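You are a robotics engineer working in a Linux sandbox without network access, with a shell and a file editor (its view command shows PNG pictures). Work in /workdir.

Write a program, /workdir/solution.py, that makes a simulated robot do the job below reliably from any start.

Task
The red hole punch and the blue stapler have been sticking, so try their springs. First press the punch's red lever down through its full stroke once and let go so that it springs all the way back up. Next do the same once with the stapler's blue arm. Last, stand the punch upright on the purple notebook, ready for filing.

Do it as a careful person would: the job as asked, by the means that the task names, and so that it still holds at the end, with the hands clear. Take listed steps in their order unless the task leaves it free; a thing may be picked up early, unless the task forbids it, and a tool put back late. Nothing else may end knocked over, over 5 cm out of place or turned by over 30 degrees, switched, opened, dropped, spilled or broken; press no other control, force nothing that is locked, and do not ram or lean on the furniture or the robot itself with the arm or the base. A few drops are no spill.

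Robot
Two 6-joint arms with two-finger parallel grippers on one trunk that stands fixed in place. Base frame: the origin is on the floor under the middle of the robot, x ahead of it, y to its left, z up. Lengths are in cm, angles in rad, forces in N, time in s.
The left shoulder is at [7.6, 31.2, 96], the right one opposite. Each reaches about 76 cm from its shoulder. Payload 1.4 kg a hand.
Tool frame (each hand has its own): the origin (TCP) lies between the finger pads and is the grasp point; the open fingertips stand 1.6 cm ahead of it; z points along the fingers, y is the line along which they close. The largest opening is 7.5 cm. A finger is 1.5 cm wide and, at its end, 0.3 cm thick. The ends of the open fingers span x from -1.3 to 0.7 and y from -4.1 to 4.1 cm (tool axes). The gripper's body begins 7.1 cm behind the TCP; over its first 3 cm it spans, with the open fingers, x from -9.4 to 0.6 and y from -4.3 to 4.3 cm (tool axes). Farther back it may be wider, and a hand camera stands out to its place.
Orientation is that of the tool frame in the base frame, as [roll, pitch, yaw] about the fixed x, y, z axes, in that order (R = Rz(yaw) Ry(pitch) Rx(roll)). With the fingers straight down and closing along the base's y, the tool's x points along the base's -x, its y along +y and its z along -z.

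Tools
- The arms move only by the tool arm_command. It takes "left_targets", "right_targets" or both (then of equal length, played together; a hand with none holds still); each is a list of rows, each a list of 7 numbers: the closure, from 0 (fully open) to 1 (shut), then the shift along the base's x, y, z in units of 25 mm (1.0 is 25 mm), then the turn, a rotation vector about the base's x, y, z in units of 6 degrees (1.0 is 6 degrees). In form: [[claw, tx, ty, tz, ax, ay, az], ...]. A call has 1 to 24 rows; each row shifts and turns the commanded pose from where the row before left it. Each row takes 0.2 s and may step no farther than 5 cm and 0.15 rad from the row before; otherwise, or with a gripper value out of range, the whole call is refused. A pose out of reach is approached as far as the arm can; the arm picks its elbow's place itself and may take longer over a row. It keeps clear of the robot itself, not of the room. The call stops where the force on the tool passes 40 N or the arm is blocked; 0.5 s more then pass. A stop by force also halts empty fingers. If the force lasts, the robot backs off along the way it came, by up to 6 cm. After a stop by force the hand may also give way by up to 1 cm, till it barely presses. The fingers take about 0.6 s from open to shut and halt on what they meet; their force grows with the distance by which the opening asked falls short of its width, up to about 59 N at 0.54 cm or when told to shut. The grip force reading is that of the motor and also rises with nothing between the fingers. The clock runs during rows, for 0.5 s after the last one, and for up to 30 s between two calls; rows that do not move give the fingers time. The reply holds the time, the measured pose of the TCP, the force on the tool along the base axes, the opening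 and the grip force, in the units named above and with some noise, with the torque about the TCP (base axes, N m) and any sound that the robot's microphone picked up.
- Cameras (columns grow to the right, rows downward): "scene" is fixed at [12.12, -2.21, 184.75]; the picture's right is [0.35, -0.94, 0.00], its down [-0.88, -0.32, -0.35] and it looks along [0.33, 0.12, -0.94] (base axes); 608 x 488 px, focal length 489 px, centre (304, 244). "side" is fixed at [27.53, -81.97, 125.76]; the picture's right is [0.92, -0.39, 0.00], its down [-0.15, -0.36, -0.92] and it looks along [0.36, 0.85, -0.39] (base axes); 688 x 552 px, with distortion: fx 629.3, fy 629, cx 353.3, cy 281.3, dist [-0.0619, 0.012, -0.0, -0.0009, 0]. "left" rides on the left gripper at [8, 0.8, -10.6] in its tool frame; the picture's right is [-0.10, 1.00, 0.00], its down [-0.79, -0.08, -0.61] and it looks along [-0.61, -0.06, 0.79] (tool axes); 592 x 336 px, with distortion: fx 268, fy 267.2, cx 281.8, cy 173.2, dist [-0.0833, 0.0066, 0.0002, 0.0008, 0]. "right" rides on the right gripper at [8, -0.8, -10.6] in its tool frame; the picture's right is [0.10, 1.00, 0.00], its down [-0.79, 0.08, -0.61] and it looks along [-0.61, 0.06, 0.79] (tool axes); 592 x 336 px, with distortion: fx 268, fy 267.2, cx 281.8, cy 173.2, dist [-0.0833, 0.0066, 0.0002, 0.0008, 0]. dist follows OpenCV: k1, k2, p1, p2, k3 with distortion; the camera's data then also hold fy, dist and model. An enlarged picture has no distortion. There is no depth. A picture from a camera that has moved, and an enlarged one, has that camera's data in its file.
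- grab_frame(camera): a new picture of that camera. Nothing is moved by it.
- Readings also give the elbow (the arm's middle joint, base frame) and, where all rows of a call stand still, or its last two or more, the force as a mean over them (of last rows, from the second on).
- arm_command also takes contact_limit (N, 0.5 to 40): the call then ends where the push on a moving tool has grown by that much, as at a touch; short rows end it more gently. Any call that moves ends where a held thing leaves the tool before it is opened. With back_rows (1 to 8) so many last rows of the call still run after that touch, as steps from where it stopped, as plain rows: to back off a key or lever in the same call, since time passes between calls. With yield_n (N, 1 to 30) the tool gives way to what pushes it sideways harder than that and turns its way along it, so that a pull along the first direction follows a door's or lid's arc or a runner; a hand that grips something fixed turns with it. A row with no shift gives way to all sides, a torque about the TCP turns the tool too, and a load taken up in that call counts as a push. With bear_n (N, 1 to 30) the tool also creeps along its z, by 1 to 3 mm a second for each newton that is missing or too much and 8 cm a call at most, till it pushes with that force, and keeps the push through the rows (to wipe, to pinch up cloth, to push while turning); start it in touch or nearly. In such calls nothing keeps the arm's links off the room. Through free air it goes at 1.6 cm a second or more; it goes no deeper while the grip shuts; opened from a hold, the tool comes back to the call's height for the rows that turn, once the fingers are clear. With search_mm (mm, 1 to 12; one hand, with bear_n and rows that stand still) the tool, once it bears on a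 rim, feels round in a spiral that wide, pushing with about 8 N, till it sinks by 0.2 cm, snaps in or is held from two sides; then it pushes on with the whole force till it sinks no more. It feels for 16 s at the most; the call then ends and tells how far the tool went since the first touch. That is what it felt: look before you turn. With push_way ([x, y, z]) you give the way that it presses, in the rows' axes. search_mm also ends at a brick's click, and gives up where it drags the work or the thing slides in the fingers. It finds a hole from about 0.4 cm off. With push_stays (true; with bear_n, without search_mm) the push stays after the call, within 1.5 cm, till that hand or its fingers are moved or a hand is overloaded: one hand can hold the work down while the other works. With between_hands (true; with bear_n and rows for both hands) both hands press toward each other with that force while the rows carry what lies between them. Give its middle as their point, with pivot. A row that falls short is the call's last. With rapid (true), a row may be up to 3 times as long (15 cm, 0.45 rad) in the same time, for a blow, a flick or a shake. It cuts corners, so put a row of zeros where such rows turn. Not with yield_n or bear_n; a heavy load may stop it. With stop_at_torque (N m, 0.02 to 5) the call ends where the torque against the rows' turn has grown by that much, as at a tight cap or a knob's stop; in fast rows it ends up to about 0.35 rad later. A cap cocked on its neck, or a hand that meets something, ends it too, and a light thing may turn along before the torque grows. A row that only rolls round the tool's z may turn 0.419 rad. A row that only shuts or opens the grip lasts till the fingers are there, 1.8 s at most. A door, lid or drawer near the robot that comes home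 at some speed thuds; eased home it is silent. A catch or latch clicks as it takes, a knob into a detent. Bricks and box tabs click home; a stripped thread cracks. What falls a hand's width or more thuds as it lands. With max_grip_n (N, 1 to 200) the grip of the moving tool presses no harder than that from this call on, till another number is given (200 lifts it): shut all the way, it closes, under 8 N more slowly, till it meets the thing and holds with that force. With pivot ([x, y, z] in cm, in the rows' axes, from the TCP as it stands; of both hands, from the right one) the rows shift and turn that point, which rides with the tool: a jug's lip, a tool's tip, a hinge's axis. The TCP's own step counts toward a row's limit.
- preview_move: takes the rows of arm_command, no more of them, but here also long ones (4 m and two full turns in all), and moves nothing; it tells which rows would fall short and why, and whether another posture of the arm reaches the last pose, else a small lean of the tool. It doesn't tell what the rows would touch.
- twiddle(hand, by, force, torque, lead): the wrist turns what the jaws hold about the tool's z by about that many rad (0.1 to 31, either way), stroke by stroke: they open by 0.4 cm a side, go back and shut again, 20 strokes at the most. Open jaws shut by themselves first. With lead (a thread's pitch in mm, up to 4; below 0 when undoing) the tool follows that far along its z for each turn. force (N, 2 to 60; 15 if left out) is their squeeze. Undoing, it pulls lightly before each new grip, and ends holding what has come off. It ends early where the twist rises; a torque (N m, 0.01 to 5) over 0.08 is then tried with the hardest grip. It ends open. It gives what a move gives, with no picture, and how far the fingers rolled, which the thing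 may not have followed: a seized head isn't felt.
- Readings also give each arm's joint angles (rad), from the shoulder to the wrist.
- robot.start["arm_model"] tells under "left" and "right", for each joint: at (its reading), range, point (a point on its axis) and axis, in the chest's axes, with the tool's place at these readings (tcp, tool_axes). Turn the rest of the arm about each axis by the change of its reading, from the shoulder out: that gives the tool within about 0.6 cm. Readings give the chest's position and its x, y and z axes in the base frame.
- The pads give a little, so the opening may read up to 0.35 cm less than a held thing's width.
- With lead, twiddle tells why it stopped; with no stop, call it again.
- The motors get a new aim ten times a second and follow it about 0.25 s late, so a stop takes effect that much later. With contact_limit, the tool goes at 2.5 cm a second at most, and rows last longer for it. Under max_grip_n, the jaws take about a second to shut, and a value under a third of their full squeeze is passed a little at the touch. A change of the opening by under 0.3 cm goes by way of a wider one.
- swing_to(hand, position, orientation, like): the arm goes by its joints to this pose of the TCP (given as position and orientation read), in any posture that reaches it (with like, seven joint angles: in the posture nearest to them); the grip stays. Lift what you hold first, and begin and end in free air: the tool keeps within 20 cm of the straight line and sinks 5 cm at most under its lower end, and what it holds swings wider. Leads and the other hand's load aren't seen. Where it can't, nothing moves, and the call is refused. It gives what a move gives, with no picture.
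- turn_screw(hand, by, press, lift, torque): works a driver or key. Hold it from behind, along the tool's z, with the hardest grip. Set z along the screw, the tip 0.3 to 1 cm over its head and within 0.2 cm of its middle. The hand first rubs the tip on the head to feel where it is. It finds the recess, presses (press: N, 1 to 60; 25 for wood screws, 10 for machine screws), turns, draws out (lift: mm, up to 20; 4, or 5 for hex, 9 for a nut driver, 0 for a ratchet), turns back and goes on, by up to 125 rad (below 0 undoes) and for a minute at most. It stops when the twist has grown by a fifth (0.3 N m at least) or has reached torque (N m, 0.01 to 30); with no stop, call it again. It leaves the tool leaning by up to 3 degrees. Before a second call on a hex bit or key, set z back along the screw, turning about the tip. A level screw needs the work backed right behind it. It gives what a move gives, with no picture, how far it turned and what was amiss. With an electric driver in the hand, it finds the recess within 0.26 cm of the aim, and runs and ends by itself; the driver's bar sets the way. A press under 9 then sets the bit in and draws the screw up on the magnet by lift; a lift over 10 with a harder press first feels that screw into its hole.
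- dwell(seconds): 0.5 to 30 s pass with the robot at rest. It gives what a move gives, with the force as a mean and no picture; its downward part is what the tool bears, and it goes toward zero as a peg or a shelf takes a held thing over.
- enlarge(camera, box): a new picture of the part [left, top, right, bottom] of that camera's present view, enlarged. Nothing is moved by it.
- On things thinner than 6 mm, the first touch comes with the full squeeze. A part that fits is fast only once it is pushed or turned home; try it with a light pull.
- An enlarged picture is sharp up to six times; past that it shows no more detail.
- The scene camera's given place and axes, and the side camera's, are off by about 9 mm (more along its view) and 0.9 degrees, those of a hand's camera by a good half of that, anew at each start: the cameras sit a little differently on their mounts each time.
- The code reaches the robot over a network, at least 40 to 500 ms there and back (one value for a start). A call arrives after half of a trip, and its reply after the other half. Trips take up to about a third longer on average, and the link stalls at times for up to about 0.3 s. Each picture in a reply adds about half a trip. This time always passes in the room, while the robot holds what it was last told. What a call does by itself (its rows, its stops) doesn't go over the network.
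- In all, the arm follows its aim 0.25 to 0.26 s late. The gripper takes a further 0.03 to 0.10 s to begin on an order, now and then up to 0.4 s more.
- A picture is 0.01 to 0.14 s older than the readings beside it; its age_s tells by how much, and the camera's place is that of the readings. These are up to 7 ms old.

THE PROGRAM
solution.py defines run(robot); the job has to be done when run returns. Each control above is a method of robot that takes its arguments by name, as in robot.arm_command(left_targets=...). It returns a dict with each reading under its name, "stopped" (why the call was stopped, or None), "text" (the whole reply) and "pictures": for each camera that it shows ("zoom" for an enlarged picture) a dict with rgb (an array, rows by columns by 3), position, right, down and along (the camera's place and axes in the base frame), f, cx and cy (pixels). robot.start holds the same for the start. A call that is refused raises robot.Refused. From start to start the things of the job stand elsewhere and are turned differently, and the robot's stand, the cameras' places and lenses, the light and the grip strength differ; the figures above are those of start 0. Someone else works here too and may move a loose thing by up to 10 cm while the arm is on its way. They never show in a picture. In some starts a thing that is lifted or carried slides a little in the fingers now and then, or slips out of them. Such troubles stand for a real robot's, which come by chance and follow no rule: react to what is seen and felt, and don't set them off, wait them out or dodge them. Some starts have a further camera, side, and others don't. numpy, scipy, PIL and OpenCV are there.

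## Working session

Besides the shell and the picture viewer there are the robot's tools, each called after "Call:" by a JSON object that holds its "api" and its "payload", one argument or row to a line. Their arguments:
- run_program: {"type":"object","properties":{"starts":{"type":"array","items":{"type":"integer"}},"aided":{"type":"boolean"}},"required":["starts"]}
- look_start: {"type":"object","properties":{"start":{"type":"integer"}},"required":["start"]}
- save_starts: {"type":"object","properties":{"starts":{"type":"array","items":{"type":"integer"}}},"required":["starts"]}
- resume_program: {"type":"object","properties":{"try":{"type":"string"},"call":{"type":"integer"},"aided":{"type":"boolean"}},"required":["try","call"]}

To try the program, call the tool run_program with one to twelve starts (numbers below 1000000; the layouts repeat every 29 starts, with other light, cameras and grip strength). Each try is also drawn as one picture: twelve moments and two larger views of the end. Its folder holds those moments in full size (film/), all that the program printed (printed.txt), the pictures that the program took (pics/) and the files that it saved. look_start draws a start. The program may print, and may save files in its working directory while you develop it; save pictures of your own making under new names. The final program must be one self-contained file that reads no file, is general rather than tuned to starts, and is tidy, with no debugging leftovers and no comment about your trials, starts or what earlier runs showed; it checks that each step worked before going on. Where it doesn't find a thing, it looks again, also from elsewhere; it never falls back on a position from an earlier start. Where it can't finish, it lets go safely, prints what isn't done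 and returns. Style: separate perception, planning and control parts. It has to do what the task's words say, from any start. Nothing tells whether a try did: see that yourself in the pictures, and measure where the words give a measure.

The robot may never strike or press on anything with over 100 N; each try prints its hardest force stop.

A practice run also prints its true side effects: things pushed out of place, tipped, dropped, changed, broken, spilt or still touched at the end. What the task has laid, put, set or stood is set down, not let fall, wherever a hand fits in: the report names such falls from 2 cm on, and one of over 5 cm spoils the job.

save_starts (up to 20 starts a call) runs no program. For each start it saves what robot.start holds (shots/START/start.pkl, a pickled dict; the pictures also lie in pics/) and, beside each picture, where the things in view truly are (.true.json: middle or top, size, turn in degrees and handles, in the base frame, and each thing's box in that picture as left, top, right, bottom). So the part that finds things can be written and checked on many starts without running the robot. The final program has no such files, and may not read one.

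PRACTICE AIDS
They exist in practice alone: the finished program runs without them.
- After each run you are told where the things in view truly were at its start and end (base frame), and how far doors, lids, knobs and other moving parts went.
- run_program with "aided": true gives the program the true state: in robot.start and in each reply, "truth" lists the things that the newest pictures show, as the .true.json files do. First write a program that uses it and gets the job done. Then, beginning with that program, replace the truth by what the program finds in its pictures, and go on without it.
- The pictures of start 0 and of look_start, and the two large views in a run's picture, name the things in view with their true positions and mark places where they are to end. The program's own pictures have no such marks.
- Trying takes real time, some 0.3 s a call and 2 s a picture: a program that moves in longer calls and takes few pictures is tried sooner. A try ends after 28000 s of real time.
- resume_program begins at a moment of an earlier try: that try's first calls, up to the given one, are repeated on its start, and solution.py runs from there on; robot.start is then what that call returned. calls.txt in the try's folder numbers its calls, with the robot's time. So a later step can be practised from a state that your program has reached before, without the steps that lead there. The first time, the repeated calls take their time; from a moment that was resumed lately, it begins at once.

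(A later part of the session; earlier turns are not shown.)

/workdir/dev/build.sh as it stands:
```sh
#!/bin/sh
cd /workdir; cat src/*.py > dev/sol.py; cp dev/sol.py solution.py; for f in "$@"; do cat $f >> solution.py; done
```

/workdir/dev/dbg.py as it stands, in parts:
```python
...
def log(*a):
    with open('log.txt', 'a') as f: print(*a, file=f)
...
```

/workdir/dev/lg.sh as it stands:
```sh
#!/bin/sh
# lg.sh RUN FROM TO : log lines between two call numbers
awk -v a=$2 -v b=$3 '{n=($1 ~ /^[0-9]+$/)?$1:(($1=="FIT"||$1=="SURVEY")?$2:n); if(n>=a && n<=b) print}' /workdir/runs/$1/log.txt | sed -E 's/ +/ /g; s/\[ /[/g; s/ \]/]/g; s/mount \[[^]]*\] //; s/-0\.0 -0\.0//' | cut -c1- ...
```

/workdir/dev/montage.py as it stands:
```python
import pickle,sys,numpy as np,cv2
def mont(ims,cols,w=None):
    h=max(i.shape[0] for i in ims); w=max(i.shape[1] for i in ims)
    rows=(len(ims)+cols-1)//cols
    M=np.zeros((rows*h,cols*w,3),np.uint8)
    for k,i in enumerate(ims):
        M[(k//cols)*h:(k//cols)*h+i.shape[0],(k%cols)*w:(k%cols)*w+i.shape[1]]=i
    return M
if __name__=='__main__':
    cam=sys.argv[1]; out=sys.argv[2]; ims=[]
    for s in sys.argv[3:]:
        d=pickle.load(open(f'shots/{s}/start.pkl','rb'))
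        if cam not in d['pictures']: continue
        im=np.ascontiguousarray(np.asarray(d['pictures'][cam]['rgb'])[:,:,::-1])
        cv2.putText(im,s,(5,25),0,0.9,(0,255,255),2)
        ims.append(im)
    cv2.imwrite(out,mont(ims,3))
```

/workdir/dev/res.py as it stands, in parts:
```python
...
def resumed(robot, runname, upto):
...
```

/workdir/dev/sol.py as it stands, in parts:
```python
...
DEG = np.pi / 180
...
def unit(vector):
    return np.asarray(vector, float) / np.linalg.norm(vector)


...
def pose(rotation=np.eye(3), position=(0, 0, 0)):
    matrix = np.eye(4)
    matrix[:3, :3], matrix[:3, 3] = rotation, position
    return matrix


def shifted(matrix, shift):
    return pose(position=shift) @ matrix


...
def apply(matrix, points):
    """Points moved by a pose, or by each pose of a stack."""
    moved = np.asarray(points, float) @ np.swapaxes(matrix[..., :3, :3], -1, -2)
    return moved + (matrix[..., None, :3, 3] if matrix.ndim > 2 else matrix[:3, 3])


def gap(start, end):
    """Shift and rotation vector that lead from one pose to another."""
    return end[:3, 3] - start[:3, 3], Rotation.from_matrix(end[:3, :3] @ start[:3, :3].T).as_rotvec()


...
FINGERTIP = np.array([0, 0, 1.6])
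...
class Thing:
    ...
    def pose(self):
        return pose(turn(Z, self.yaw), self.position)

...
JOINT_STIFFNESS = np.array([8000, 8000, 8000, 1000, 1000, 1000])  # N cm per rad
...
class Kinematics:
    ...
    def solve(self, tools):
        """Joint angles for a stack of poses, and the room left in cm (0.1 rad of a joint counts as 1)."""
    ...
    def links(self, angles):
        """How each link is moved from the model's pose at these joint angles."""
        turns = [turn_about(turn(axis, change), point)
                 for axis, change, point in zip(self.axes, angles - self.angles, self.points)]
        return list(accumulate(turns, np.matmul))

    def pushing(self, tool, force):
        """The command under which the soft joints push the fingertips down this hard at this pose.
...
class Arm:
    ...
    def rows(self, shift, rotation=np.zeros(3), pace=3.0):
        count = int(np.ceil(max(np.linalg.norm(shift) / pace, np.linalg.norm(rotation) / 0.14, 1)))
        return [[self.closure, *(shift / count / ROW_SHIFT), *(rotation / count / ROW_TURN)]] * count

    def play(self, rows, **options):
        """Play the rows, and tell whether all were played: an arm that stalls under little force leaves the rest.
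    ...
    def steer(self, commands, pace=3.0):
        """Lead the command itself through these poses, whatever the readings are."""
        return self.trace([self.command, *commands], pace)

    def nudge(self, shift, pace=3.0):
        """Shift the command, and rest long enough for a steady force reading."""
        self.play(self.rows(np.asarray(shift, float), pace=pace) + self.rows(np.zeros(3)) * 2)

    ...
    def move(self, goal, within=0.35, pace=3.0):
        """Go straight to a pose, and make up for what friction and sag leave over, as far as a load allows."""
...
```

View /workdir/dev/m1.png

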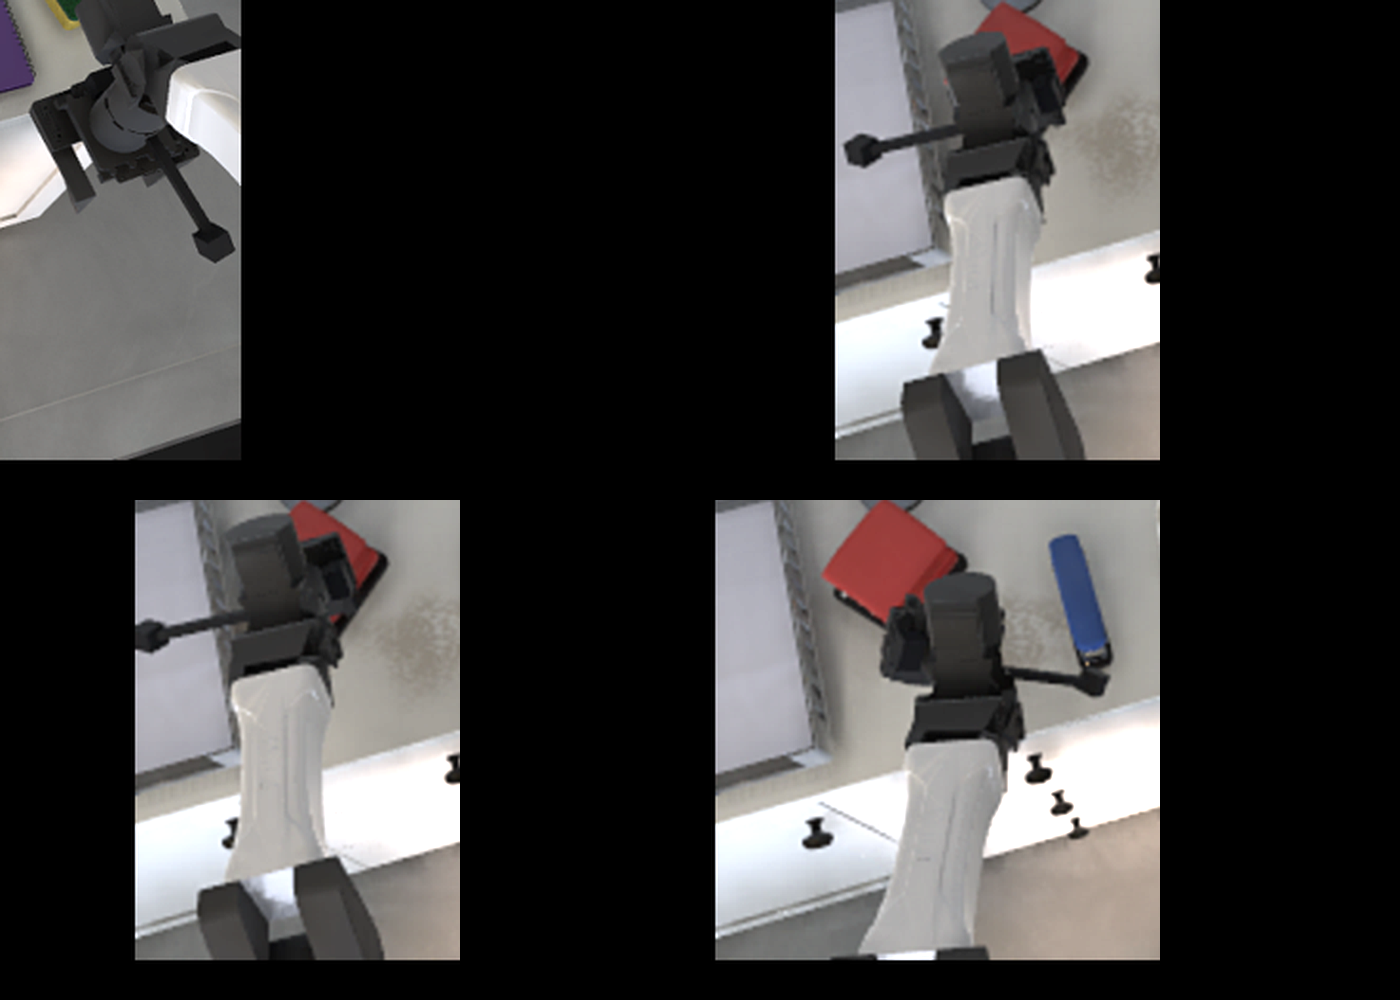

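```bash
cd /workdir && cat > dev/x11.py <<'E'

def experiment(robot):
    job = resumed(robot, '042_start292', 35); arm = job.arms['left']
    home = arm.pose; rotation = home[:3, :3]
    def back():
        with suppress(Setback): arm.steer([shifted(home, 2 * Z)], pace=2.0)
        with suppress(Setback): arm.move(shifted(home, 1.0 * Z), within=0.4); arm.move(home, within=0.3, pace=1)
    def push(name, forces, lean=None, **opt):
        log('VARIANT', name)
        for force in forces:
            here = pose(rotation, arm.tip - rotation @ FINGERTIP); k = arm.kinematics
            if lean is None: cmd = k.pushing(here, force)
            else:
                angles = k.solve(here[None])[0][0]; links, tip = k.links(angles), apply(here, FINGERTIP)
                arms = np.array([tip - apply(link, point) for link, point in zip(links, k.points)])
                axes = np.array([link[:3, :3] @ axis for link, axis in zip(links, k.axes)])
                f = force * (np.tan(lean * DEG) * unit(arms[3] * (1, 1, 0)) - Z)
                cmd = k.links(angles + np.cross(axes, arms) @ f / JOINT_STIFFNESS)[-1] @ k.tool
            try: ok = arm.play(arm.rows(*gap(arm.command, cmd)), **opt)
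            except Setback as e: log(e); ok = False
            s, w = gap(arm.pose, arm.command); log('   force', force, 'lag', s, round(np.linalg.norm(s), 1), round(np.linalg.norm(w) / DEG, 1))
            if not ok: break
        back()
    F = (4, 6, 8, 10, 12, 14, 16, 17, 17)
    push('lean 25', F, lean=25)
    push('yield', F, yield_n=30)
    push('limit', F, contact_limit=40)
E
sh dev/build.sh dev/dbg.py dev/res.py dev/x11.py; ls runs | tail -3
```

```text
042_start305
042_start310
042_start311
```

Call:
{"api": "resume_program", "payload": {
  "try": "042_start292",
  "call": 35,
  "aided": true
}}

```text
start 292: the program ran to its end; ended at 97 s after 38 calls; force stops 0; side effects: none; picture: runs/043_start292/film.png
truly, at the start (base frame, cm): hole punch lever middle [67.4, 23.5, 85.8], turned to -0.0 degrees (shut 0.0, open 16.0); stapler arm middle [64.1, 10.0, 84.1], turned to -0.0 degrees (shut 0.0, open 9.0); hole punch middle [66.7, 22.7, 81.9], turned 137.0 degrees; notebook middle [65.5, -23.1, 80.6], turned 89.0 degrees; sponge middle [63.7, -40.0, 81.6]; mug middle [65.7, -3.0, 84.7], turned 150.0 degrees; spray bottle middle [81.7, -38.0, 93.5], turned -90.0 degrees; spray bottle trigger middle [81.7, -34.3, 102.5], turned to -0.0 degrees (shut 0.0, open 20.0)
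truly, at the end (base frame, cm): hole punch lever middle [73.5, 29.0, 85.8], turned to -0.0 degrees (shut 0.0, open 16.0); stapler arm middle [64.1, 10.0, 84.1], turned to -0.0 degrees (shut 0.0, open 9.0); hole punch middle [72.7, 28.3, 81.9], turned 130.0 degrees; notebook middle [65.5, -23.1, 80.6], turned 89.0 degrees; pencil pot middle [84.7, 27.0, 84.9], turned 0.0 degrees; paper tray middle [71.7, 51.0, 83.2], turned -90.0 degrees; blank sheet of paper middle [71.7, 51.0, 80.4], its own corners [[56.9, 40.5, 80.4], [86.5, 40.5, 80.4], [86.5, 61.5, 80.4], [56.9, 61.5, 80.4]], 100% lying open; desk lamp plug middle [93.8, 36.0, 97.0], turned -90.0 degrees; stapler middle [64.0, 10.0, 81.6], turned 0.0 degrees; desk lamp cord middle [91.2, 48.7, 82.4]; top sideboard drawer middle [66.1, 20.0, 63.0], slid to 0.0 (shut 0.0, open 30.8); water bottle middle [83.7, 3.0, 90.6], turned -90.0 degrees; lid middle [83.7, 3.0, 101.0], turned -90.0 degrees; mug middle [65.7, -3.0, 84.7], turned 150.0 degrees; tumbler middle [83.7, -10.0, 84.6], turned 0.0 degrees
truly, parts that move: hole punch lever turns from 0 (shut) to 16 (open) degrees: -0 at the start, -0 to 10.3 on the way, -0 at the end; stapler arm turns from 0 (shut) to 9 (open) degrees: -0 at the start, -0 to -0 on the way, -0 at the end; spray bottle trigger turns from 0 (shut) to 20 (open) degrees: -0 at the start, -0 to -0 on the way, -0 at the end; top sideboard drawer slides from 0 (shut) to 308 (open) mm: 0 at the start, 0 to 0 on the way, 0 at the end
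```

```bash
cd /workdir && cut -c1-190 runs/043_start292/log.txt | sed -E 's/ +/ /g'
```

```text
VARIANT lean 25
 36 l [-1.25 -0.03 -2.34] -> [71.15 31.94 87.82] F [-3. 0. 4.5] w 0.0 sl45 P[72.4, 27.9, 81.9] y135 t0 0.3 -0.0 
 force 4 lag [-1.19 0.04 -2.75] 3.0 4.3
 37 l [-0.93 0.07 -2. ] -> [71.18 32.04 87.54] F [ 2.7 -0.6 6.7] w 0.0 sl45 P[72.4, 27.9, 81.9] y135 t0 2.2 -0.0 
 force 6 lag [-2.15 0.01 -4.47] 5.0 7.3
 38 l [-0.77 0.14 -1.77] -> [71.23 32.1 87.31] F [-6.2 -0.4 7.1] w 0.0 sl45 P[72.4, 27.9, 81.9] y135 t0 3.5 -0.0 
 force 8 lag [-2.97 0.09 -6.02] 6.7 9.7
 39 l [-0.82 0.09 -1.7 ] -> [71.31 32.22 86.92] F [ 4.3 -0.6 9.4] w 0.0 sl45 P[72.4, 27.9, 81.9] y135 t0 6.8 -0.0 
 force 10 lag [-3.87 0.06 -7.33] 8.3 12.5
 40 l [-0.85 0.14 -1.81] -> [71.41 32.33 86.42] F [-8.4 -0.3 10.3] w 0.0 sl45 P[72.4, 27.9, 81.9] y135 t0 10.3 -0.0 
 force 12 lag [-4.81 0.1 -8.64] 9.9 14.9
 41 l [-0.9 0.13 -1.88] -> [72.94 32.69 88.12] F [0.4 0. 1.5] w 0.0 sl40 P[72.5, 28.2, 81.9] y133 t0 0.0 -0.0 : the arm was blocked (hand on something outside); the command
 force 14 lag [0. 0. 0.] 0.0 0.0
 42 l [-1.64 -0.79 2.17] -> [70.63 32.17 87.96] F [ 6.2 0.5 -1.7] w 0.0 sl48 P[72.5, 28.1, 81.9] y133 t0 -0.0 -0.0 
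 43 l [ 0.67 -0.27 1.33] -> [70.72 31.72 88.34] F [ 2.1 0.3 -1.3] w 0.0 sl47 P[72.5, 28.1, 81.9] y133 t0 -0.0 -0.0 
 44 l [0.58 0.18 0.95] -> [71.22 31.81 89.53] F [ 6.9 -0.5 -1.1] w 0.0 sl45 P[72.5, 28.1, 81.9] y133 t0 -0.0 -0.0 
 45 l [ 0.08 0.09 -1.24] -> [71.45 31.86 89.58] F [ 2.6 -0.8 0.9] w 0.0 sl44 P[72.5, 28.1, 81.9] y133 t0 -0.0 -0.0 
 46 l [-0.15 0.04 -1.29] -> [71.41 31.86 89.11] F [ 0.3 -0.4 1.9] w 0.0 sl44 P[72.5, 28.1, 81.9] y133 t0 -0.0 -0.0 
 47 l [-0.11 0.04 -0.82] -> [71.24 31.92 87.92] F [-3.2 1. 1.4] w 0.0 sl45 P[72.5, 28.1, 81.9] y133 t0 -0.0 -0.0 
 48 l [ 0.06 -0.02 0.37] -> [71.26 31.85 87.96] F [-7.1 1.7 -1.4] w 0.0 sl45 P[72.5, 28.1, 81.9] y133 t0 -0.0 -0.0 
 49 l [0.04 0.05 0.33] -> [71.24 31.95 87.97] F [ 5.6 -1. 0.6] w 0.0 sl45 P[72.5, 28.1, 81.9] y133 t0 -0.0 -0.0 
 50 l [ 0.06 -0.05 0.32] -> [71.22 31.86 87.96] F [-4.1 0.4 -0.4] w 0.0 sl45 P[72.5, 28.1, 81.9] y133 t0 -0.0 -0.0 
VARIANT yield
 51 l [-3.43 -0.24 -6.32] -> [70.97 31.77 87.53] F [0.5 1.8 6.2] w 0.0 sl46 P[72.5, 28.1, 81.9] y133 t0 1.0 -0.0 
 force 4 lag [-1.87 -0.05 -3.61] 4.1 5.8
 52 l [-1.49 -0.16 -2.32] -> [70.87 31.69 87.04] F [-2.8 0.1 7.5] w 0.0 sl46 P[72.5, 28.1, 81.9] y133 t0 4.6 -0.0 
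 force 6 lag [-3.25 -0.14 -5.44] 6.3 9.4
 53 l [-1.23 -0.09 -2.12] -> [71.66 31.83 87.89] F [-1. -0.1 1.2] w 0.0 sl43 P[72.5, 28.2, 81.9] y132 t0 -0.0 -0.0 : the arm was blocked (hand on something outside); the command
 force 8 lag [0. 0. 0.] 0.0 0.0
 54 l [-0.36 0.07 2.4 ] -> [70.34 31.75 87.81] F [-6.8 1.6 -2.7] w 0.0 sl48 P[72.5, 28.2, 81.9] y132 t0 -0.0 -0.0 
 55 l [0.96 0.15 1.48] -> [71.07 31.8 88.94] F [-6.9 0.5 -2.1] w 0.0 sl46 P[72.5, 28.2, 81.9] y132 t0 -0.0 -0.0 
 56 l [0.23 0.1 0.35] -> [71.54 31.91 89.67] F [10.9 -0.8 -0.7] w 0.0 sl44 P[72.5, 28.2, 81.9] y132 t0 -0.0 -0.0 
 57 l [-0.24 -0.01 -0.38] -> [71.35 31.97 89.51] F [ 8.8 -0.2 0.2] w 0.0 sl44 P[72.5, 28.2, 81.9] y132 t0 -0.0 -0.0 
 58 l [-0.05 -0.07 -1.22] -> [71.36 31.9 89.08] F [ 6. -0.1 -0.9] w 0.0 sl44 P[72.5, 28.2, 81.9] y132 t0 -0.0 -0.0 
 59 l [-0.06 0. -0.79] -> [71.33 31.89 89.01] F [-7.9 0.6 0.3] w 0.0 sl44 P[72.5, 28.2, 81.9] y132 t0 -0.0 -0.0 
 60 l [-0.03 0.01 -0.72] -> [71.49 31.84 88.94] F [ 0.4 0.1 -0.4] w 0.0 sl44 P[72.5, 28.2, 81.9] y132 t0 -0.0 -0.0 
 61 l [-0.19 0.06 -0.65] -> [71.22 31.92 87.9 ] F [-8.2 0.8 0.7] w 0.0 sl45 P[72.5, 28.2, 81.9] y132 t0 -0.0 -0.0 
 62 l [ 0.08 -0.02 0.39] -> [71.27 31.88 87.89] F [-8.2 0.7 0.1] w 0.0 sl45 P[72.5, 28.2, 81.9] y132 t0 -0.0 -0.0 
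 63 l [0.03 0.02 0.4 ] -> [71.26 32. 87.93] F [-3.1 0. 0.1] w 0.0 sl45 P[72.5, 28.2, 81.9] y132 t0 -0.0 -0.0 
VARIANT limit
 64 l [-2.89 -0.29 -5.27] -> [71.02 31.73 87.58] F [ 4.8 -1.6 6. ] w 0.0 sl46 P[72.5, 28.2, 81.9] y132 t0 0.7 -0.0 
 force 4 lag [-1.88 0.12 -3.7 ] 4.2 5.9
 65 l [-1.47 -0.34 -2.24] -> [71.11 31.73 87.12] F [6.4 0.4 6. ] w 0.0 sl45 P[72.5, 28.2, 81.9] y132 t0 4.2 -0.0 
 force 6 lag [-3.44 -0.21 -5.48] 6.5 10.5
 66 l [-1.01 -0.01 -2.1 ] -> [71.73 31.94 87.86] F [ 0.6 -1. -0.4] w 0.0 sl43 P[72.7, 28.3, 81.9] y130 t0 -0.0 -0.0 : the arm was blocked (hand on something outside); the command
 force 8 lag [0. 0. 0.] 0.0 0.0
 67 l [-0.43 -0.04 2.43] -> [70.42 31.92 88.07] F [-7.8 0. -1.1] w 0.0 sl48 P[72.7, 28.3, 81.9] y130 t0 -0.0 -0.0 
 68 l [ 0.88 -0.02 1.22] -> [71.34 31.79 89.16] F [ 7.4 -0.6 -1. ] w 0.0 sl45 P[72.7, 28.3, 81.9] y130 t0 -0.0 -0.0 
 69 l [-0.04 0.11 -0.87] -> [71.41 31.87 88.84] F [14.3 0.1 -1.1] w 0.0 sl44 P[72.7, 28.3, 81.9] y130 t0 -0.0 -0.0 
 70 l [-0.11 0.03 -0.55] -> [71.34 31.93 88.68] F [-6.2 0.8 -0.8] w 0.0 sl44 P[72.7, 28.3, 81.9] y130 t0 -0.0 -0.0 
 71 l [-0.04 -0.03 -0.39] -> [71.23 31.89 88.68] F [-9.3 1.1 0.3] w 0.0 sl45 P[72.7, 28.3, 81.9] y130 t0 -0.0 -0.0 
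 72 l [ 0.07 0.01 -0.39] -> [71.26 31.89 88.67] F [-3. 0.6 0.8] w 0.0 sl45 P[72.7, 28.3, 81.9] y130 t0 -0.0 -0.0 
 73 l [ 0.04 0.01 -0.38] -> [71.34 31.84 88.54] F [-13.5 1.3 -0.5] w 0.0 sl45 P[72.7, 28.3, 81.9] y130 t0 -0.0 -0.0 
```

```bash
cd /workdir && python3 - <<'E'
s=open('dev/x11.py').read()
s=s[:s.index("    push('lean 25'")]+'''
    def show(): 
        s, w = gap(arm.pose, arm.command); log('   lag', s, round(np.linalg.norm(s), 1), round(np.linalg.norm(w) / DEG, 1), robot_text())
    robot_text = lambda: job.rig.readings['text'][:0]
    log('VARIANT bear still')
    for force in (12, 17):
        try: arm.play(arm.rows(np.zeros(3)) * 24, bear_n=force, push_way=[0.2, 0, -1], push_stays=True); log(job.rig.readings['text'][:300])
        except Setback as e: log(e)
    arm.command = arm.pose; arm.nudge(5 * Z); back()
    log('VARIANT bear with turn')
    here = pose(rotation, arm.tip - rotation @ FINGERTIP); cmd = arm.kinematics.pushing(here, 12)
    s, w = gap(arm.command, cmd)
    try: arm.play(arm.rows(s * (1, 1, 0), w, pace=0.4) + arm.rows(np.zeros(3)) * 10, bear_n=17, push_way=[0, 0, -1], push_stays=True); log(job.rig.readings['text'][:300])
    except Setback as e: log(e)
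    try: arm.play(arm.rows(np.zeros(3)) * 24, bear_n=17, push_way=[0, 0, -1], push_stays=True); log(job.rig.readings['text'][:300])
    except Setback as e: log(e)
    arm.command = arm.pose; arm.nudge(5 * Z)
'''
open('dev/x11.py','w').write(s)
E
sh dev/build.sh dev/dbg.py dev/res.py dev/x11.py
```

```text
(no output)
```

Call:
{"api": "resume_program", "payload": {
  "try": "042_start292",
  "call": 35,
  "aided": true
}}

```text
start 292: the program ran to its end; ended at 96 s after 17 calls; force stops 0; side effects: hole punch lever is still touched; picture: runs/044_start292/film.png
truly, at the start (base frame, cm): hole punch lever middle [67.4, 23.5, 85.8], turned to -0.0 degrees (shut 0.0, open 16.0); stapler arm middle [64.1, 10.0, 84.1], turned to -0.0 degrees (shut 0.0, open 9.0); hole punch middle [66.7, 22.7, 81.9], turned 137.0 degrees; notebook middle [65.5, -23.1, 80.6], turned 89.0 degrees; sponge middle [63.7, -40.0, 81.6]; mug middle [65.7, -3.0, 84.7], turned 150.0 degrees; spray bottle middle [81.7, -38.0, 93.5], turned -90.0 degrees; spray bottle trigger middle [81.7, -34.3, 102.5], turned to -0.0 degrees (shut 0.0, open 20.0)
truly, at the end (base frame, cm): hole punch lever middle [65.5, 26.5, 85.7], turned to 1.3 degrees (shut 0.0, open 16.0); stapler arm middle [64.1, 10.0, 84.1], turned to -0.0 degrees (shut 0.0, open 9.0); hole punch middle [64.8, 25.7, 81.9], turned 140.0 degrees; notebook middle [65.5, -23.1, 80.6], turned 89.0 degrees; pencil pot middle [84.7, 27.0, 84.9], turned 0.0 degrees; paper tray middle [71.7, 51.0, 83.2], turned -90.0 degrees; blank sheet of paper middle [71.7, 51.0, 80.4], its own corners [[56.9, 40.5, 80.4], [86.5, 40.5, 80.4], [86.5, 61.5, 80.4], [56.9, 61.5, 80.4]], 100% lying open; desk lamp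 plug middle [93.8, 36.0, 97.0], turned -90.0 degrees; desk lamp cord middle [91.2, 48.7, 82.4]; stapler middle [64.0, 10.0, 81.6], turned 0.0 degrees; top sideboard drawer middle [66.1, 20.0, 63.0], slid to 0.0 (shut 0.0, open 30.8); water bottle middle [83.7, 3.0, 90.6], turned -90.0 degrees; lid middle [83.7, 3.0, 101.0], turned -90.0 degrees; mug middle [65.7, -3.0, 84.7], turned 150.0 degrees; tumbler middle [83.7, -10.0, 84.6], turned 0.0 degrees
truly, parts that move: hole punch lever turns from 0 (shut) to 16 (open) degrees: -0 at the start, -0 to 16 on the way, 1.3 at the end; stapler arm turns from 0 (shut) to 9 (open) degrees: -0 at the start, -0 to -0 on the way, -0 at the end; spray bottle trigger turns from 0 (shut) to 20 (open) degrees: -0 at the start, -0 to -0 on the way, -0 at the end; top sideboard drawer slides from 0 (shut) to 308 (open) mm: 0 at the start, 0 to 0 on the way, 0 at the end
```

```bash
cd /workdir && cut -c1-230 runs/044_start292/log.txt | sed -E 's/ +/ /g' | grep -v "^left\|^right\|^clock"
```

```text
VARIANT bear still
 36 l [0. 0. 0.] -> [75.23 32.33 86.2 ] F [-10.7 0.5 6. ] w 0.0 sl36 P[72.2, 27.7, 81.9] y134 t0 9.8 -0.0 
 37 l [0. 0. 0.] -> [78.3 33.04 84.5 ] F [-15. 0.9 12.8] w 0.0 sl31 P[72.1, 27.6, 81.9] y132 t0 16.0 -0.0 
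 38 l [0. 0. 5.] -> [78.03 32.74 85.98] F [10.1 0.2 4.7] w 0.0 sl31 P[72.1, 27.6, 81.9] y132 t0 6.3 -0.0 
 39 l [-7. -1.14 0.79] -> [72.64 31.8 85.96] F [10. 1.8 5.8] w 0.0 sl43 P[67.7, 26.6, 81.9] y135 t0 3.8 -0.0 
 40 l [-1.34 0.1 3.33] -> [69.9 31.67 86.38] F [9.6 1.9 2.7] w 0.0 sl50 P[65.3, 26.2, 81.9] y139 t0 1.3 -0.0 
 41 l [1.4 0.23 2.91] -> [69.52 31.72 86.71] F [3.7 0.2 0.3] w 0.0 sl50 P[65.1, 26.1, 81.9] y140 t0 -0.0 -0.0 
 42 l [1.78 0.18 2.58] -> [69.33 31.72 86.9 ] F [-5.9 1.2 -1.2] w 0.0 sl51 P[65.1, 26.1, 81.9] y140 t0 -0.0 -0.0 
 43 l [1.97 0.18 2.39] -> [70.66 31.69 88.7 ] F [-8.4 0.3 -1.3] w 0.0 sl47 P[65.1, 26.1, 81.9] y140 t0 -0.0 -0.0 
 44 l [0.64 0.21 0.59] -> [71.44 31.72 89.55] F [10.3 -1.2 -0.5] w 0.0 sl44 P[65.1, 26.1, 81.9] y140 t0 -0.0 -0.0 
 45 l [-0.14 0.18 -1.26] -> [71.48 31.92 89.32] F [-13.1 0.7 -0.4] w 0.0 sl44 P[65.1, 26.1, 81.9] y140 t0 -0.0 -0.0 
 46 l [-0.18 -0.02 -1.03] -> [71.46 31.92 89.15] F [-2.7 0.6 2.2] w 0.0 sl44 P[65.1, 26.1, 81.9] y140 t0 -0.0 -0.0 
 47 l [-0.16 -0.02 -0.86] -> [71.17 31.88 87.91] F [-12.3 0.6 -0.1] w 0.0 sl45 P[65.1, 26.1, 81.9] y140 t0 -0.0 -0.0 
 48 l [0.13 0.02 0.38] -> [71.26 31.86 88. ] F [-0.4 0.1 0.4] w 0.0 sl45 P[65.1, 26.1, 81.9] y140 t0 -0.0 -0.0 
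VARIANT bear with turn
 49 l [-2.75 -0.25 0. ] -> [70.2 31.6 86.58] F [2.9 0.3 2. ] w 0.0 sl49 P[65.1, 26.1, 81.9] y140 t0 -0.0 -0.0 
 50 l [-5.51 -0.49 0. ] -> [71.44 32.1 86.01] F [2.6 0.9 9.9] w 0.0 sl49 P[65.0, 26.1, 81.9] y140 t0 0.1 -0.0 ): the arm was blocked (hand on something outside); the comman
 51 l [0. 0. 0.] -> [73.49 32.86 83.74] F [-3.4 1.4 8.4] w 0.0 sl42 P[64.8, 25.7, 81.9] y140 t0 12.9 -0.0 
 52 l [0. 0. 5.] -> [73.12 32.4 85.41] F [2.4 0.8 2. ] w 0.0 sl43 P[64.8, 25.7, 81.9] y140 t0 1.3 -0.0 
```

```bash
cd /workdir && sh dev/lg.sh 042_start297 0 48 170 | grep -v "swing\|\[0. 0. " | head -60; python3 dev/ov.py 042_start297:9,19 2>&1 | tail -3
```

```text
PLAN left slope 60 y_z 0.00 x0
FIT 9 hole punch [70.01 25.2 79.96] yaw -113.0 ang -0.0 skew [-1.4 0.92 -0.05] m 0.77 c 75 d [4.66 0.69 -0.04] ERR [0.81 0.6 -0.04] 2.0
FIT 9 hole punch [67.21 25.39 79.34] yaw -31.1 ang 0.0 skew [-2.46 7.17 4.01] m 0.53 c 183 d [1.86 0.88 -0.66] ERR [-1.99 0.79 -0.66] 83.9
FIT 9 hole punch [77.67 24.18 80.23] yaw 66.2 ang 0.0 skew [-5.65 -12.3 1.26] m 0.71 c 151 d [12.31 -0.33 0.23] ERR [8.47 -0.42 0.23] -178.8
FIT 9 hole punch [73.41 25.23 79.2] yaw 157.4 ang -0.0 skew [0.44 -3.46 2.3] m 0.73 c 134 d [8.05 0.72 -0.8] ERR [4.21 0.63 -0.8] -87.6
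>>> Trying again: the hole punch does not stand as it did
PLAN left slope 60 y_z 0.00 x0
FIT 17 hole punch [70.05 25.45 80.06] yaw -112.2 ang -0.0 skew [-1.77 0.44 0.89] m 0.75 c 80 d [4.7 0.95 0.06] ERR [0.85 0.85 0.06] 2.8
FIT 17 hole punch [67.18 25.55 79.27] yaw -29.7 ang 0.0 skew [-2.07 7.43 3.29] m 0.53 c 183 d [1.82 1.04 -0.73] ERR [-2.02 0.95 -0.73] 85.3
FIT 17 hole punch [77.55 23.99 80.34] yaw 67.8 ang 0.0 skew [-6.67 -12.58 1.45] m 0.73 c 146 d [12.19 -0.51 0.34] ERR [8.35 -0.61 0.34] -177.2
FIT 17 hole punch [73.29 24.87 79.] yaw 156.9 ang -0.0 skew [0.3 -2.93 1.26] m 0.73 c 136 d [7.93 0.37 -0.99] ERR [4.09 0.27 -1.] -88.1
>>> Trying again: the hole punch does not stand as it did
PLAN left slope 60 y_z 0.00 x0
FIT 25 hole punch [70.12 25.4 80.11] yaw -112.0 ang -0.0 skew [-1.87 0.15 0.86] m 0.76 c 79 d [4.77 0.9 0.11] ERR [0.92 0.8 0.11] 3.0
FIT 25 hole punch [67.3 25.48 79.16] yaw -30.4 ang 0.0 skew [-2.33 7.35 3.82] m 0.53 c 183 d [1.94 0.97 -0.84] ERR [-1.9 0.88 -0.84] 84.6
FIT 25 hole punch [77.7 24.36 80.2] yaw 66.6 ang 0.0 skew [-5.6 -12.43 1.57] m 0.72 c 149 d [12.35 -0.15 0.21] ERR [8.5 -0.24 0.2] -178.4
FIT 25 hole punch [73.17 25.07 79.16] yaw 156.9 ang -0.0 skew [0.47 -3.06 1.62] m 0.74 c 133 d [7.82 0.57 -0.83] ERR [3.97 0.47 -0.84] -88.1
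>>> Trying again: the hole punch does not stand as it did
PLAN left d29/m10/u2.2 aside [57.36 22.5 80.] yaw -90 h 13.3
FIT 33 hole punch [68.77 25.16 80.27] yaw -111.0 ang -0.0 skew [0.84 2.51 0.1] m 0.97 c 20 d [3.42 0.65 0.27] ERR [-0.43 0.56 0.27] 4.0
FIT 33 hole punch [67.71 25.1 79.87] yaw -62.5 ang 0.0 skew [-14.57 3.13 14.46] m 0.83 c 168 d [2.35 0.59 -0.13] ERR [-1.49 0.5 -0.13] 52.5
FIT 33 hole punch [77.46 23.59 79.82] yaw 70.0 ang 0.0 skew [-5.37 -13.21 0.93] m 0.55 c 213 d [12.1 -0.91 -0.18] ERR [8.26 -1.01 -0.18] -175.0
FIT 33 hole punch [71.16 25.27 80.67] yaw 156.9 ang 0.0 skew [3.69 -3.15 1.65] m 0.66 c 172 d [5.8 0.76 0.67] ERR [1.96 0.67 0.67] -88.1
 35 l [3.46 0.16 -8.95] -> [59.3 23.16 88.09] F [-5.1 1.2 3.] w 4.2 sl19 P[69.2, 24.6, 81.9] y-115 t0  
FIT 36 hole punch [68.82 24.99 80.32] yaw -110.1 ang 0.0 skew [1.02 2.5 0.3] m 0.94 c 53 d [0.05 -0.17 0.05] ERR [-0.38 0.39 0.32] 4.9
 37 l [2.87 0.37 -0.36] -> [62.16 23.81 88.19] F [-6.5 1.9 3.2] w 4.2 sl18 P[69.2, 24.6, 81.9] y-115 t0  
 38 l [0.01 -0.28 -0.46] -> [62.19 23.63 87.78] F [-4.2 0.3 0.8] w 4.2 sl19 P[69.2, 24.6, 81.9] y-115 t0  
FIT 39 hole punch [68.91 24.6 80.31] yaw -110.3 ang 0.0 skew [0.92 2.29 0.76] m 0.86 c 69 d [0.09 -0.39 -0.01] ERR [-0.29 -0. 0.31] 4.7
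 40 l [3.73 0.21 -0.79] -> [65.91 23.58 86.91] F [-8.7 1. 3.8] w 4.2 sl19 P[69.2, 24.6, 81.9] y-115 t0  
 42 l [0.58 0.04 6.53] -> [65.76 23.69 89.28] F [0.6 0.5 -5.9] w 0.88 sl24 P[68.0, 24.7, 83.4] y-113 t13 (far_down 12 side 6)  
 44 l [0.16 0.15 11.07] -> [66.44 23.54 98.53] F [8.6 -2.5 -6.] w 0.88 sl13 P[70.0, 24.3, 93.0] y-117 t2 (far_down 1 side 1)  
 45 l [-0.52 0.3 1.82] -> [66.26 23.73 100.42] F [4.8 -1.3 -6.5] w 0.88 sl10 P[70.1, 24.6, 95.1] y-116 t1 (far_down -2 side -1)  
 46 l [-11.45 -2.98 -0.07] -> [54.8 21.36 103.66] F [-4.9 3.4 -2.3] w 0.88 sl3 P[59.2, 23.8, 99.2] y-96 t8 (far_down -6 side -6)  
FIT 47 hole punch [57.54 23.45 97.22] yaw -92.1 ang 0.0 skew [-2.42 9.29 1.89] m 0.93 c 49 d [0.17 0.38 0.09] ERR [-1.66 -0.35 1.02] 3.9
 48 l [-0.1 -1.04 -11.2] -> [54.52 20.42 92.66] F [-5.1 5.4 -0.4] w 0.88 sl11 P[58.2, 22.9, 87.5] y-94 t2 (far_down 0 side -2)  
    v=View(*D['views'][n]); fs=[f for f in D['fits'] if f['n']==n]
            ~~~~~~~~~~^^^
KeyError: 19
```

View /workdir/dev/m1.png

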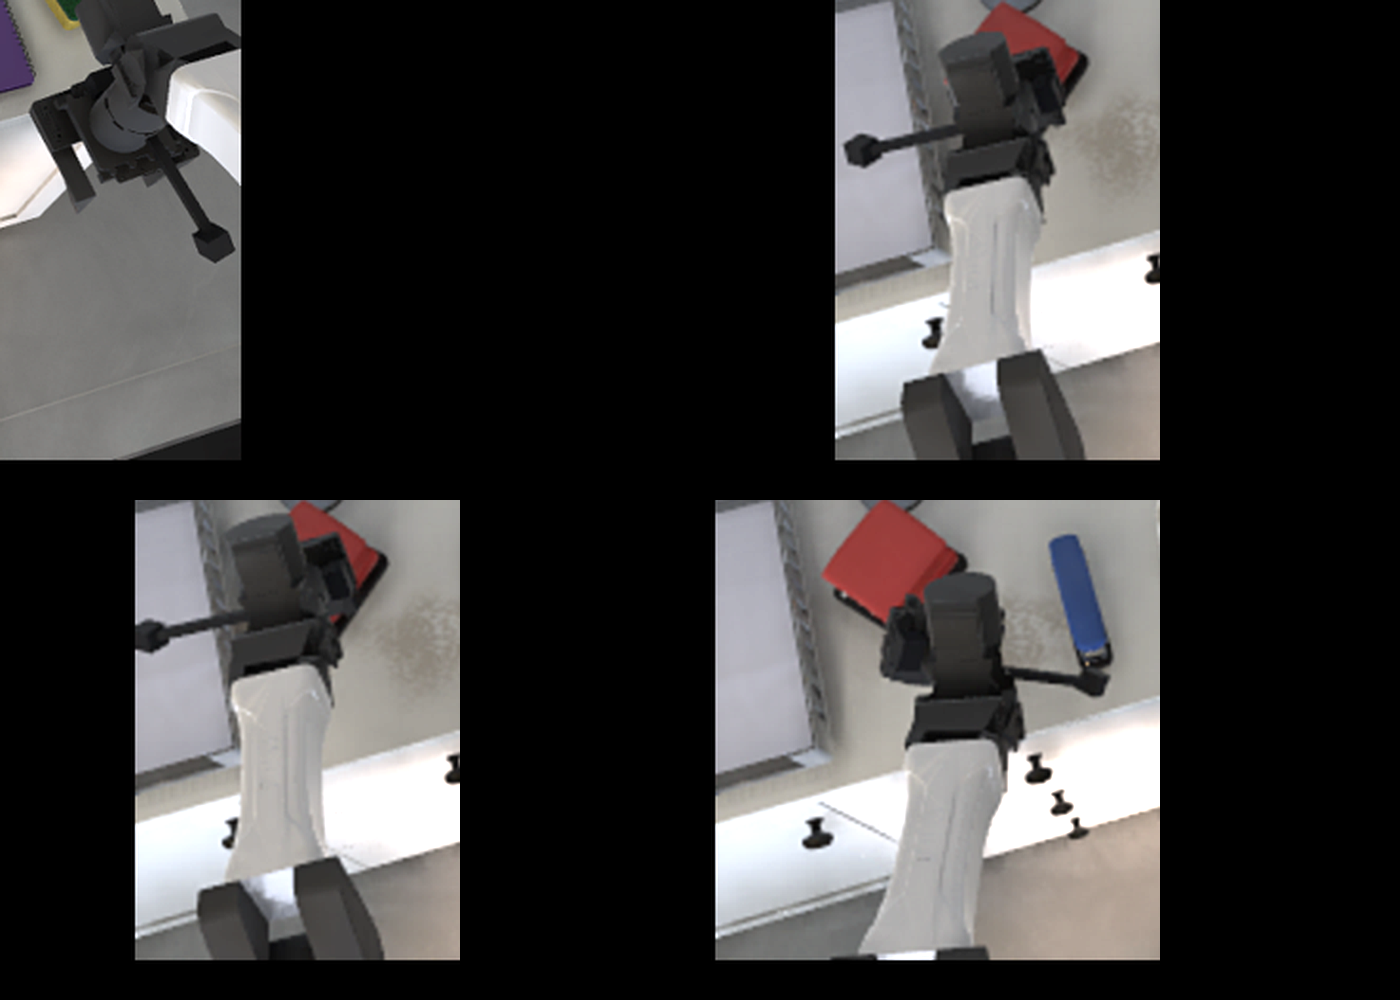

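```bash
cd /workdir && python3 dev/ov.py 042_start297:9,17,33,39 2>&1 | tail -3; cat dev/ov.py
```

```text
"""ov.py RUN [n...] : overlays of the hand-camera fits (refit with the current code if REFIT=1)"""
import sys,pickle,os; sys.path.insert(0,'/workdir/dev')
from sol import *
from montage import mont
np.set_printoptions(precision=2,suppress=True,linewidth=200)
SH={s.name:s for s in THINGS}
def load(run): return pickle.load(open(f'/workdir/runs/{run}/dump.pkl','rb'))
def overlay(v,f,tag,ol=None):
    im=(255*np.clip(v.rgb,0,1)**.7)[:,:,::-1].astype(np.uint8).copy()
    im[v.hidden]=im[v.hidden]*.7+np.array([60,0,0])
    if f is not None:
        cam=v.skewed(f.skew)
        for pieces,col in ((f.shape.coloured(f.angle),(0,255,0)),(f.shape.black,(255,255,0))):
            m=v.draw([apply(f.pose,p) for p in pieces],cam)
            cv2.drawContours(im,cv2.findContours(m.astype(np.uint8),cv2.RETR_LIST,cv2.CHAIN_APPROX_NONE)[0],-1,col,1)
    if ol is not None:
        for p in ol.coloured.astype(int): cv2.circle(im,tuple(p.tolist()),1,(0,255,255),-1)
        for p in ol.black.astype(int): cv2.circle(im,tuple(p.tolist()),1,(255,0,255),-1)
    cv2.putText(im,tag,(3,14),0,.5,(0,255,255),1); return im
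if __name__=='__main__':
    ims=[]
    for arg in sys.argv[1:]:
        run,ns=arg.split(':'); D=load(run)
        for n in map(int,ns.split(',')):
            v=View(*D['views'][n]); fs=[f for f in D['fits'] if f['n']==n]
            if not fs: ims.append(overlay(v,None,f'{run} {n}')); continue
            r=fs[-1]; sh=SH[r['name']]; g=Thing(sh,*r['guess']); ol=Outline(v,sh,g.position)
            f=ol.fit(g,r['spread']) if os.environ.get('REFIT') else Thing(sh,*r['found'])
            ims.append(overlay(v,f,f'{run} {n} ang {f.angle/DEG:.1f}',ol))
    cv2.imwrite('/workdir/dev/m1.png',mont(ims,min(len(ims),2 if len(ims)<5 else 3)))
```

View /workdir/dev/m1.png

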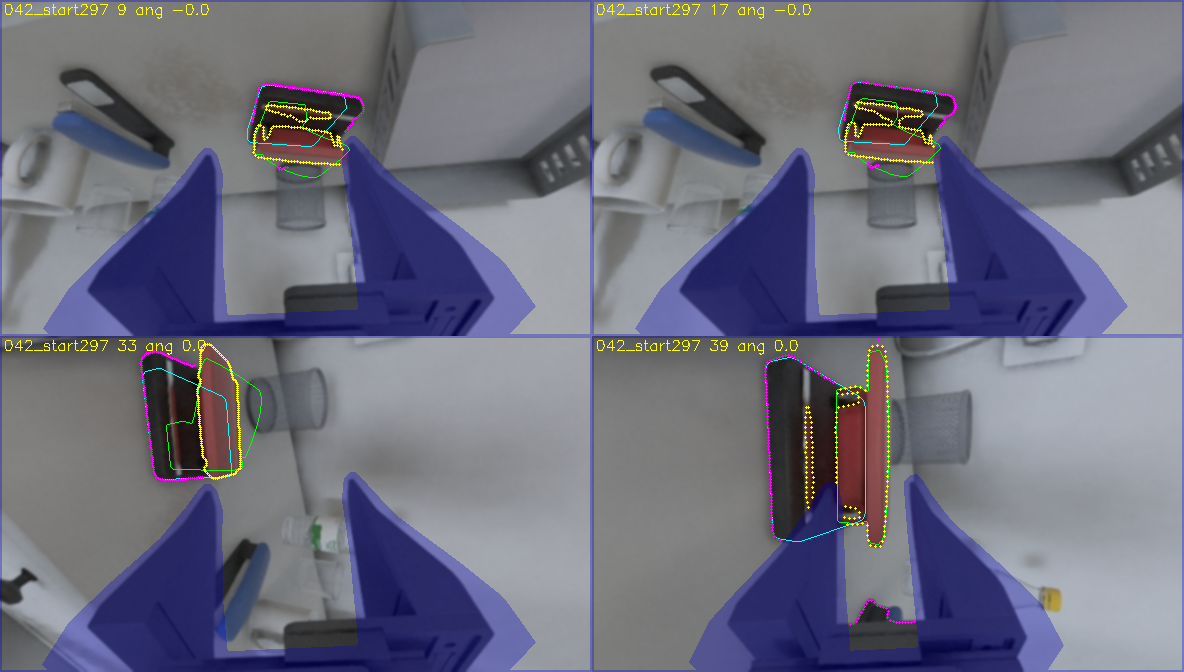

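```bash
cd /workdir && cat dev/t_first.py; cat dev/sub.py; cat dev/lint.py
```

```text
import sys,time; sys.path.insert(0,'dev')
from ov import *
from multiprocessing import Pool
F=pickle.load(open('dev/first.pkl','rb'))
def centred(ol,guess):
    v=ol.view
    for _ in range(2):
        drawn=v.draw([apply(guess.pose,p) for p in ol.shape.coloured(guess.angle)],v.skewed(guess.skew))&~v.hidden
        seen=ol.mask&~v.hidden
        if not drawn.any() or not seen.any(): break
        a,b=v.on_plane(np.array([np.argwhere(m).mean(0)[::-1] for m in (drawn,seen)]),guess.position[2]+0.75*ol.shape.size[2])
        guess=replace(guess,position=guess.position+b-a)
    return guess
def one(i):
    run,n,name,args,guess,true=F[i]; rng=np.random.default_rng(i); sh=SH[name]; v=View(*args); res=[]
    for k in range(2):
        a=rng.uniform(0,2*np.pi); g=Thing(sh,np.r_[true[0][:2]+3.3*np.array([np.cos(a),np.sin(a)]),guess[0][2]],guess[1])
        ol=Outline(v,sh,g.position)
        f0=f1=ol.fit(g,FIRST_DOUBT)
        res.append([(f.match,f.cost,np.linalg.norm((f.position-true[0])[:2])) for f in (f0,f1)])
    return res
if __name__=='__main__':
    R=np.array(Pool(2).map(one,range(len(F))))
    bad=(R[...,0]<.78)|(R[...,2]>2)
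    print(bad.sum((0,1)), np.median(R[...,2],(0,1)), np.percentile(R[...,2],95,axis=(0,1)))
    for i in np.flatnonzero(bad.any((1,2))): print(F[i][:3],R[i].reshape(-1))
def sub(p,*pairs):
    p='/workdir/'+p; s=open(p).read()
    for a,b in pairs:
        assert s.count(a)==1,(p,s.count(a),a)
        s=s.replace(a,b)
    open(p,'w').write(s)
def between(p,a,b,new):
    p='/workdir/'+p; s=open(p).read(); i=s.index(a); j=s.index(b,i) if b else len(s)
    open(p,'w').write(s[:i]+new+s[j:])
import ast,re,sys,collections
src=open('/workdir/dev/sol.py').read(); t=ast.parse(src)
uses=collections.Counter()
for n in ast.walk(t):
    if isinstance(n,ast.Name) and isinstance(n.ctx,ast.Load): uses[n.id]+=1
    if isinstance(n,ast.Attribute) and isinstance(n.ctx,ast.Load): uses[n.attr]+=1
defs=set()
for n in ast.walk(t):
    if isinstance(n,(ast.FunctionDef,ast.ClassDef)): defs.add(n.name)
    if isinstance(n,ast.Name) and isinstance(n.ctx,ast.Store): defs.add(n.id)
    if isinstance(n,ast.Attribute) and isinstance(n.ctx,ast.Store): defs.add(n.attr)
    if isinstance(n,(ast.Import,ast.ImportFrom)): defs|={a.asname or a.name for a in n.names}
print('unused',sorted(d for d in defs if not uses[d]))
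import builtins
args={a.arg for n in ast.walk(t) if isinstance(n,ast.arguments) for a in n.args+n.kwonlyargs+[x for x in (n.vararg,n.kwarg) if x]}
exc={n.name for n in ast.walk(t) if isinstance(n,ast.ExceptHandler)}
print('undefined',sorted({n.id for n in ast.walk(t) if isinstance(n,ast.Name) and isinstance(n.ctx,ast.Load)}-defs-args-exc-set(dir(builtins))))
for f in ast.walk(t):
    if isinstance(f,ast.FunctionDef):
        ld={n.id for n in ast.walk(f) if isinstance(n,ast.Name) and isinstance(n.ctx,ast.Load)}
        st={n.id for n in ast.walk(f) if isinstance(n,ast.Name) and isinstance(n.ctx,ast.Store)}|{a.arg for a in f.args.args}
        u=st-ld-{'_','self'}
        if u: print('in',f.name,'unused',u)
for i,l in enumerate(src.splitlines(),1):
    if len(l)>120 or l!=l.rstrip(): print(i,len(l),l)
print(len(src.splitlines()),'lines', 'triple blank' if '\n\n\n\n' in src else '')
```

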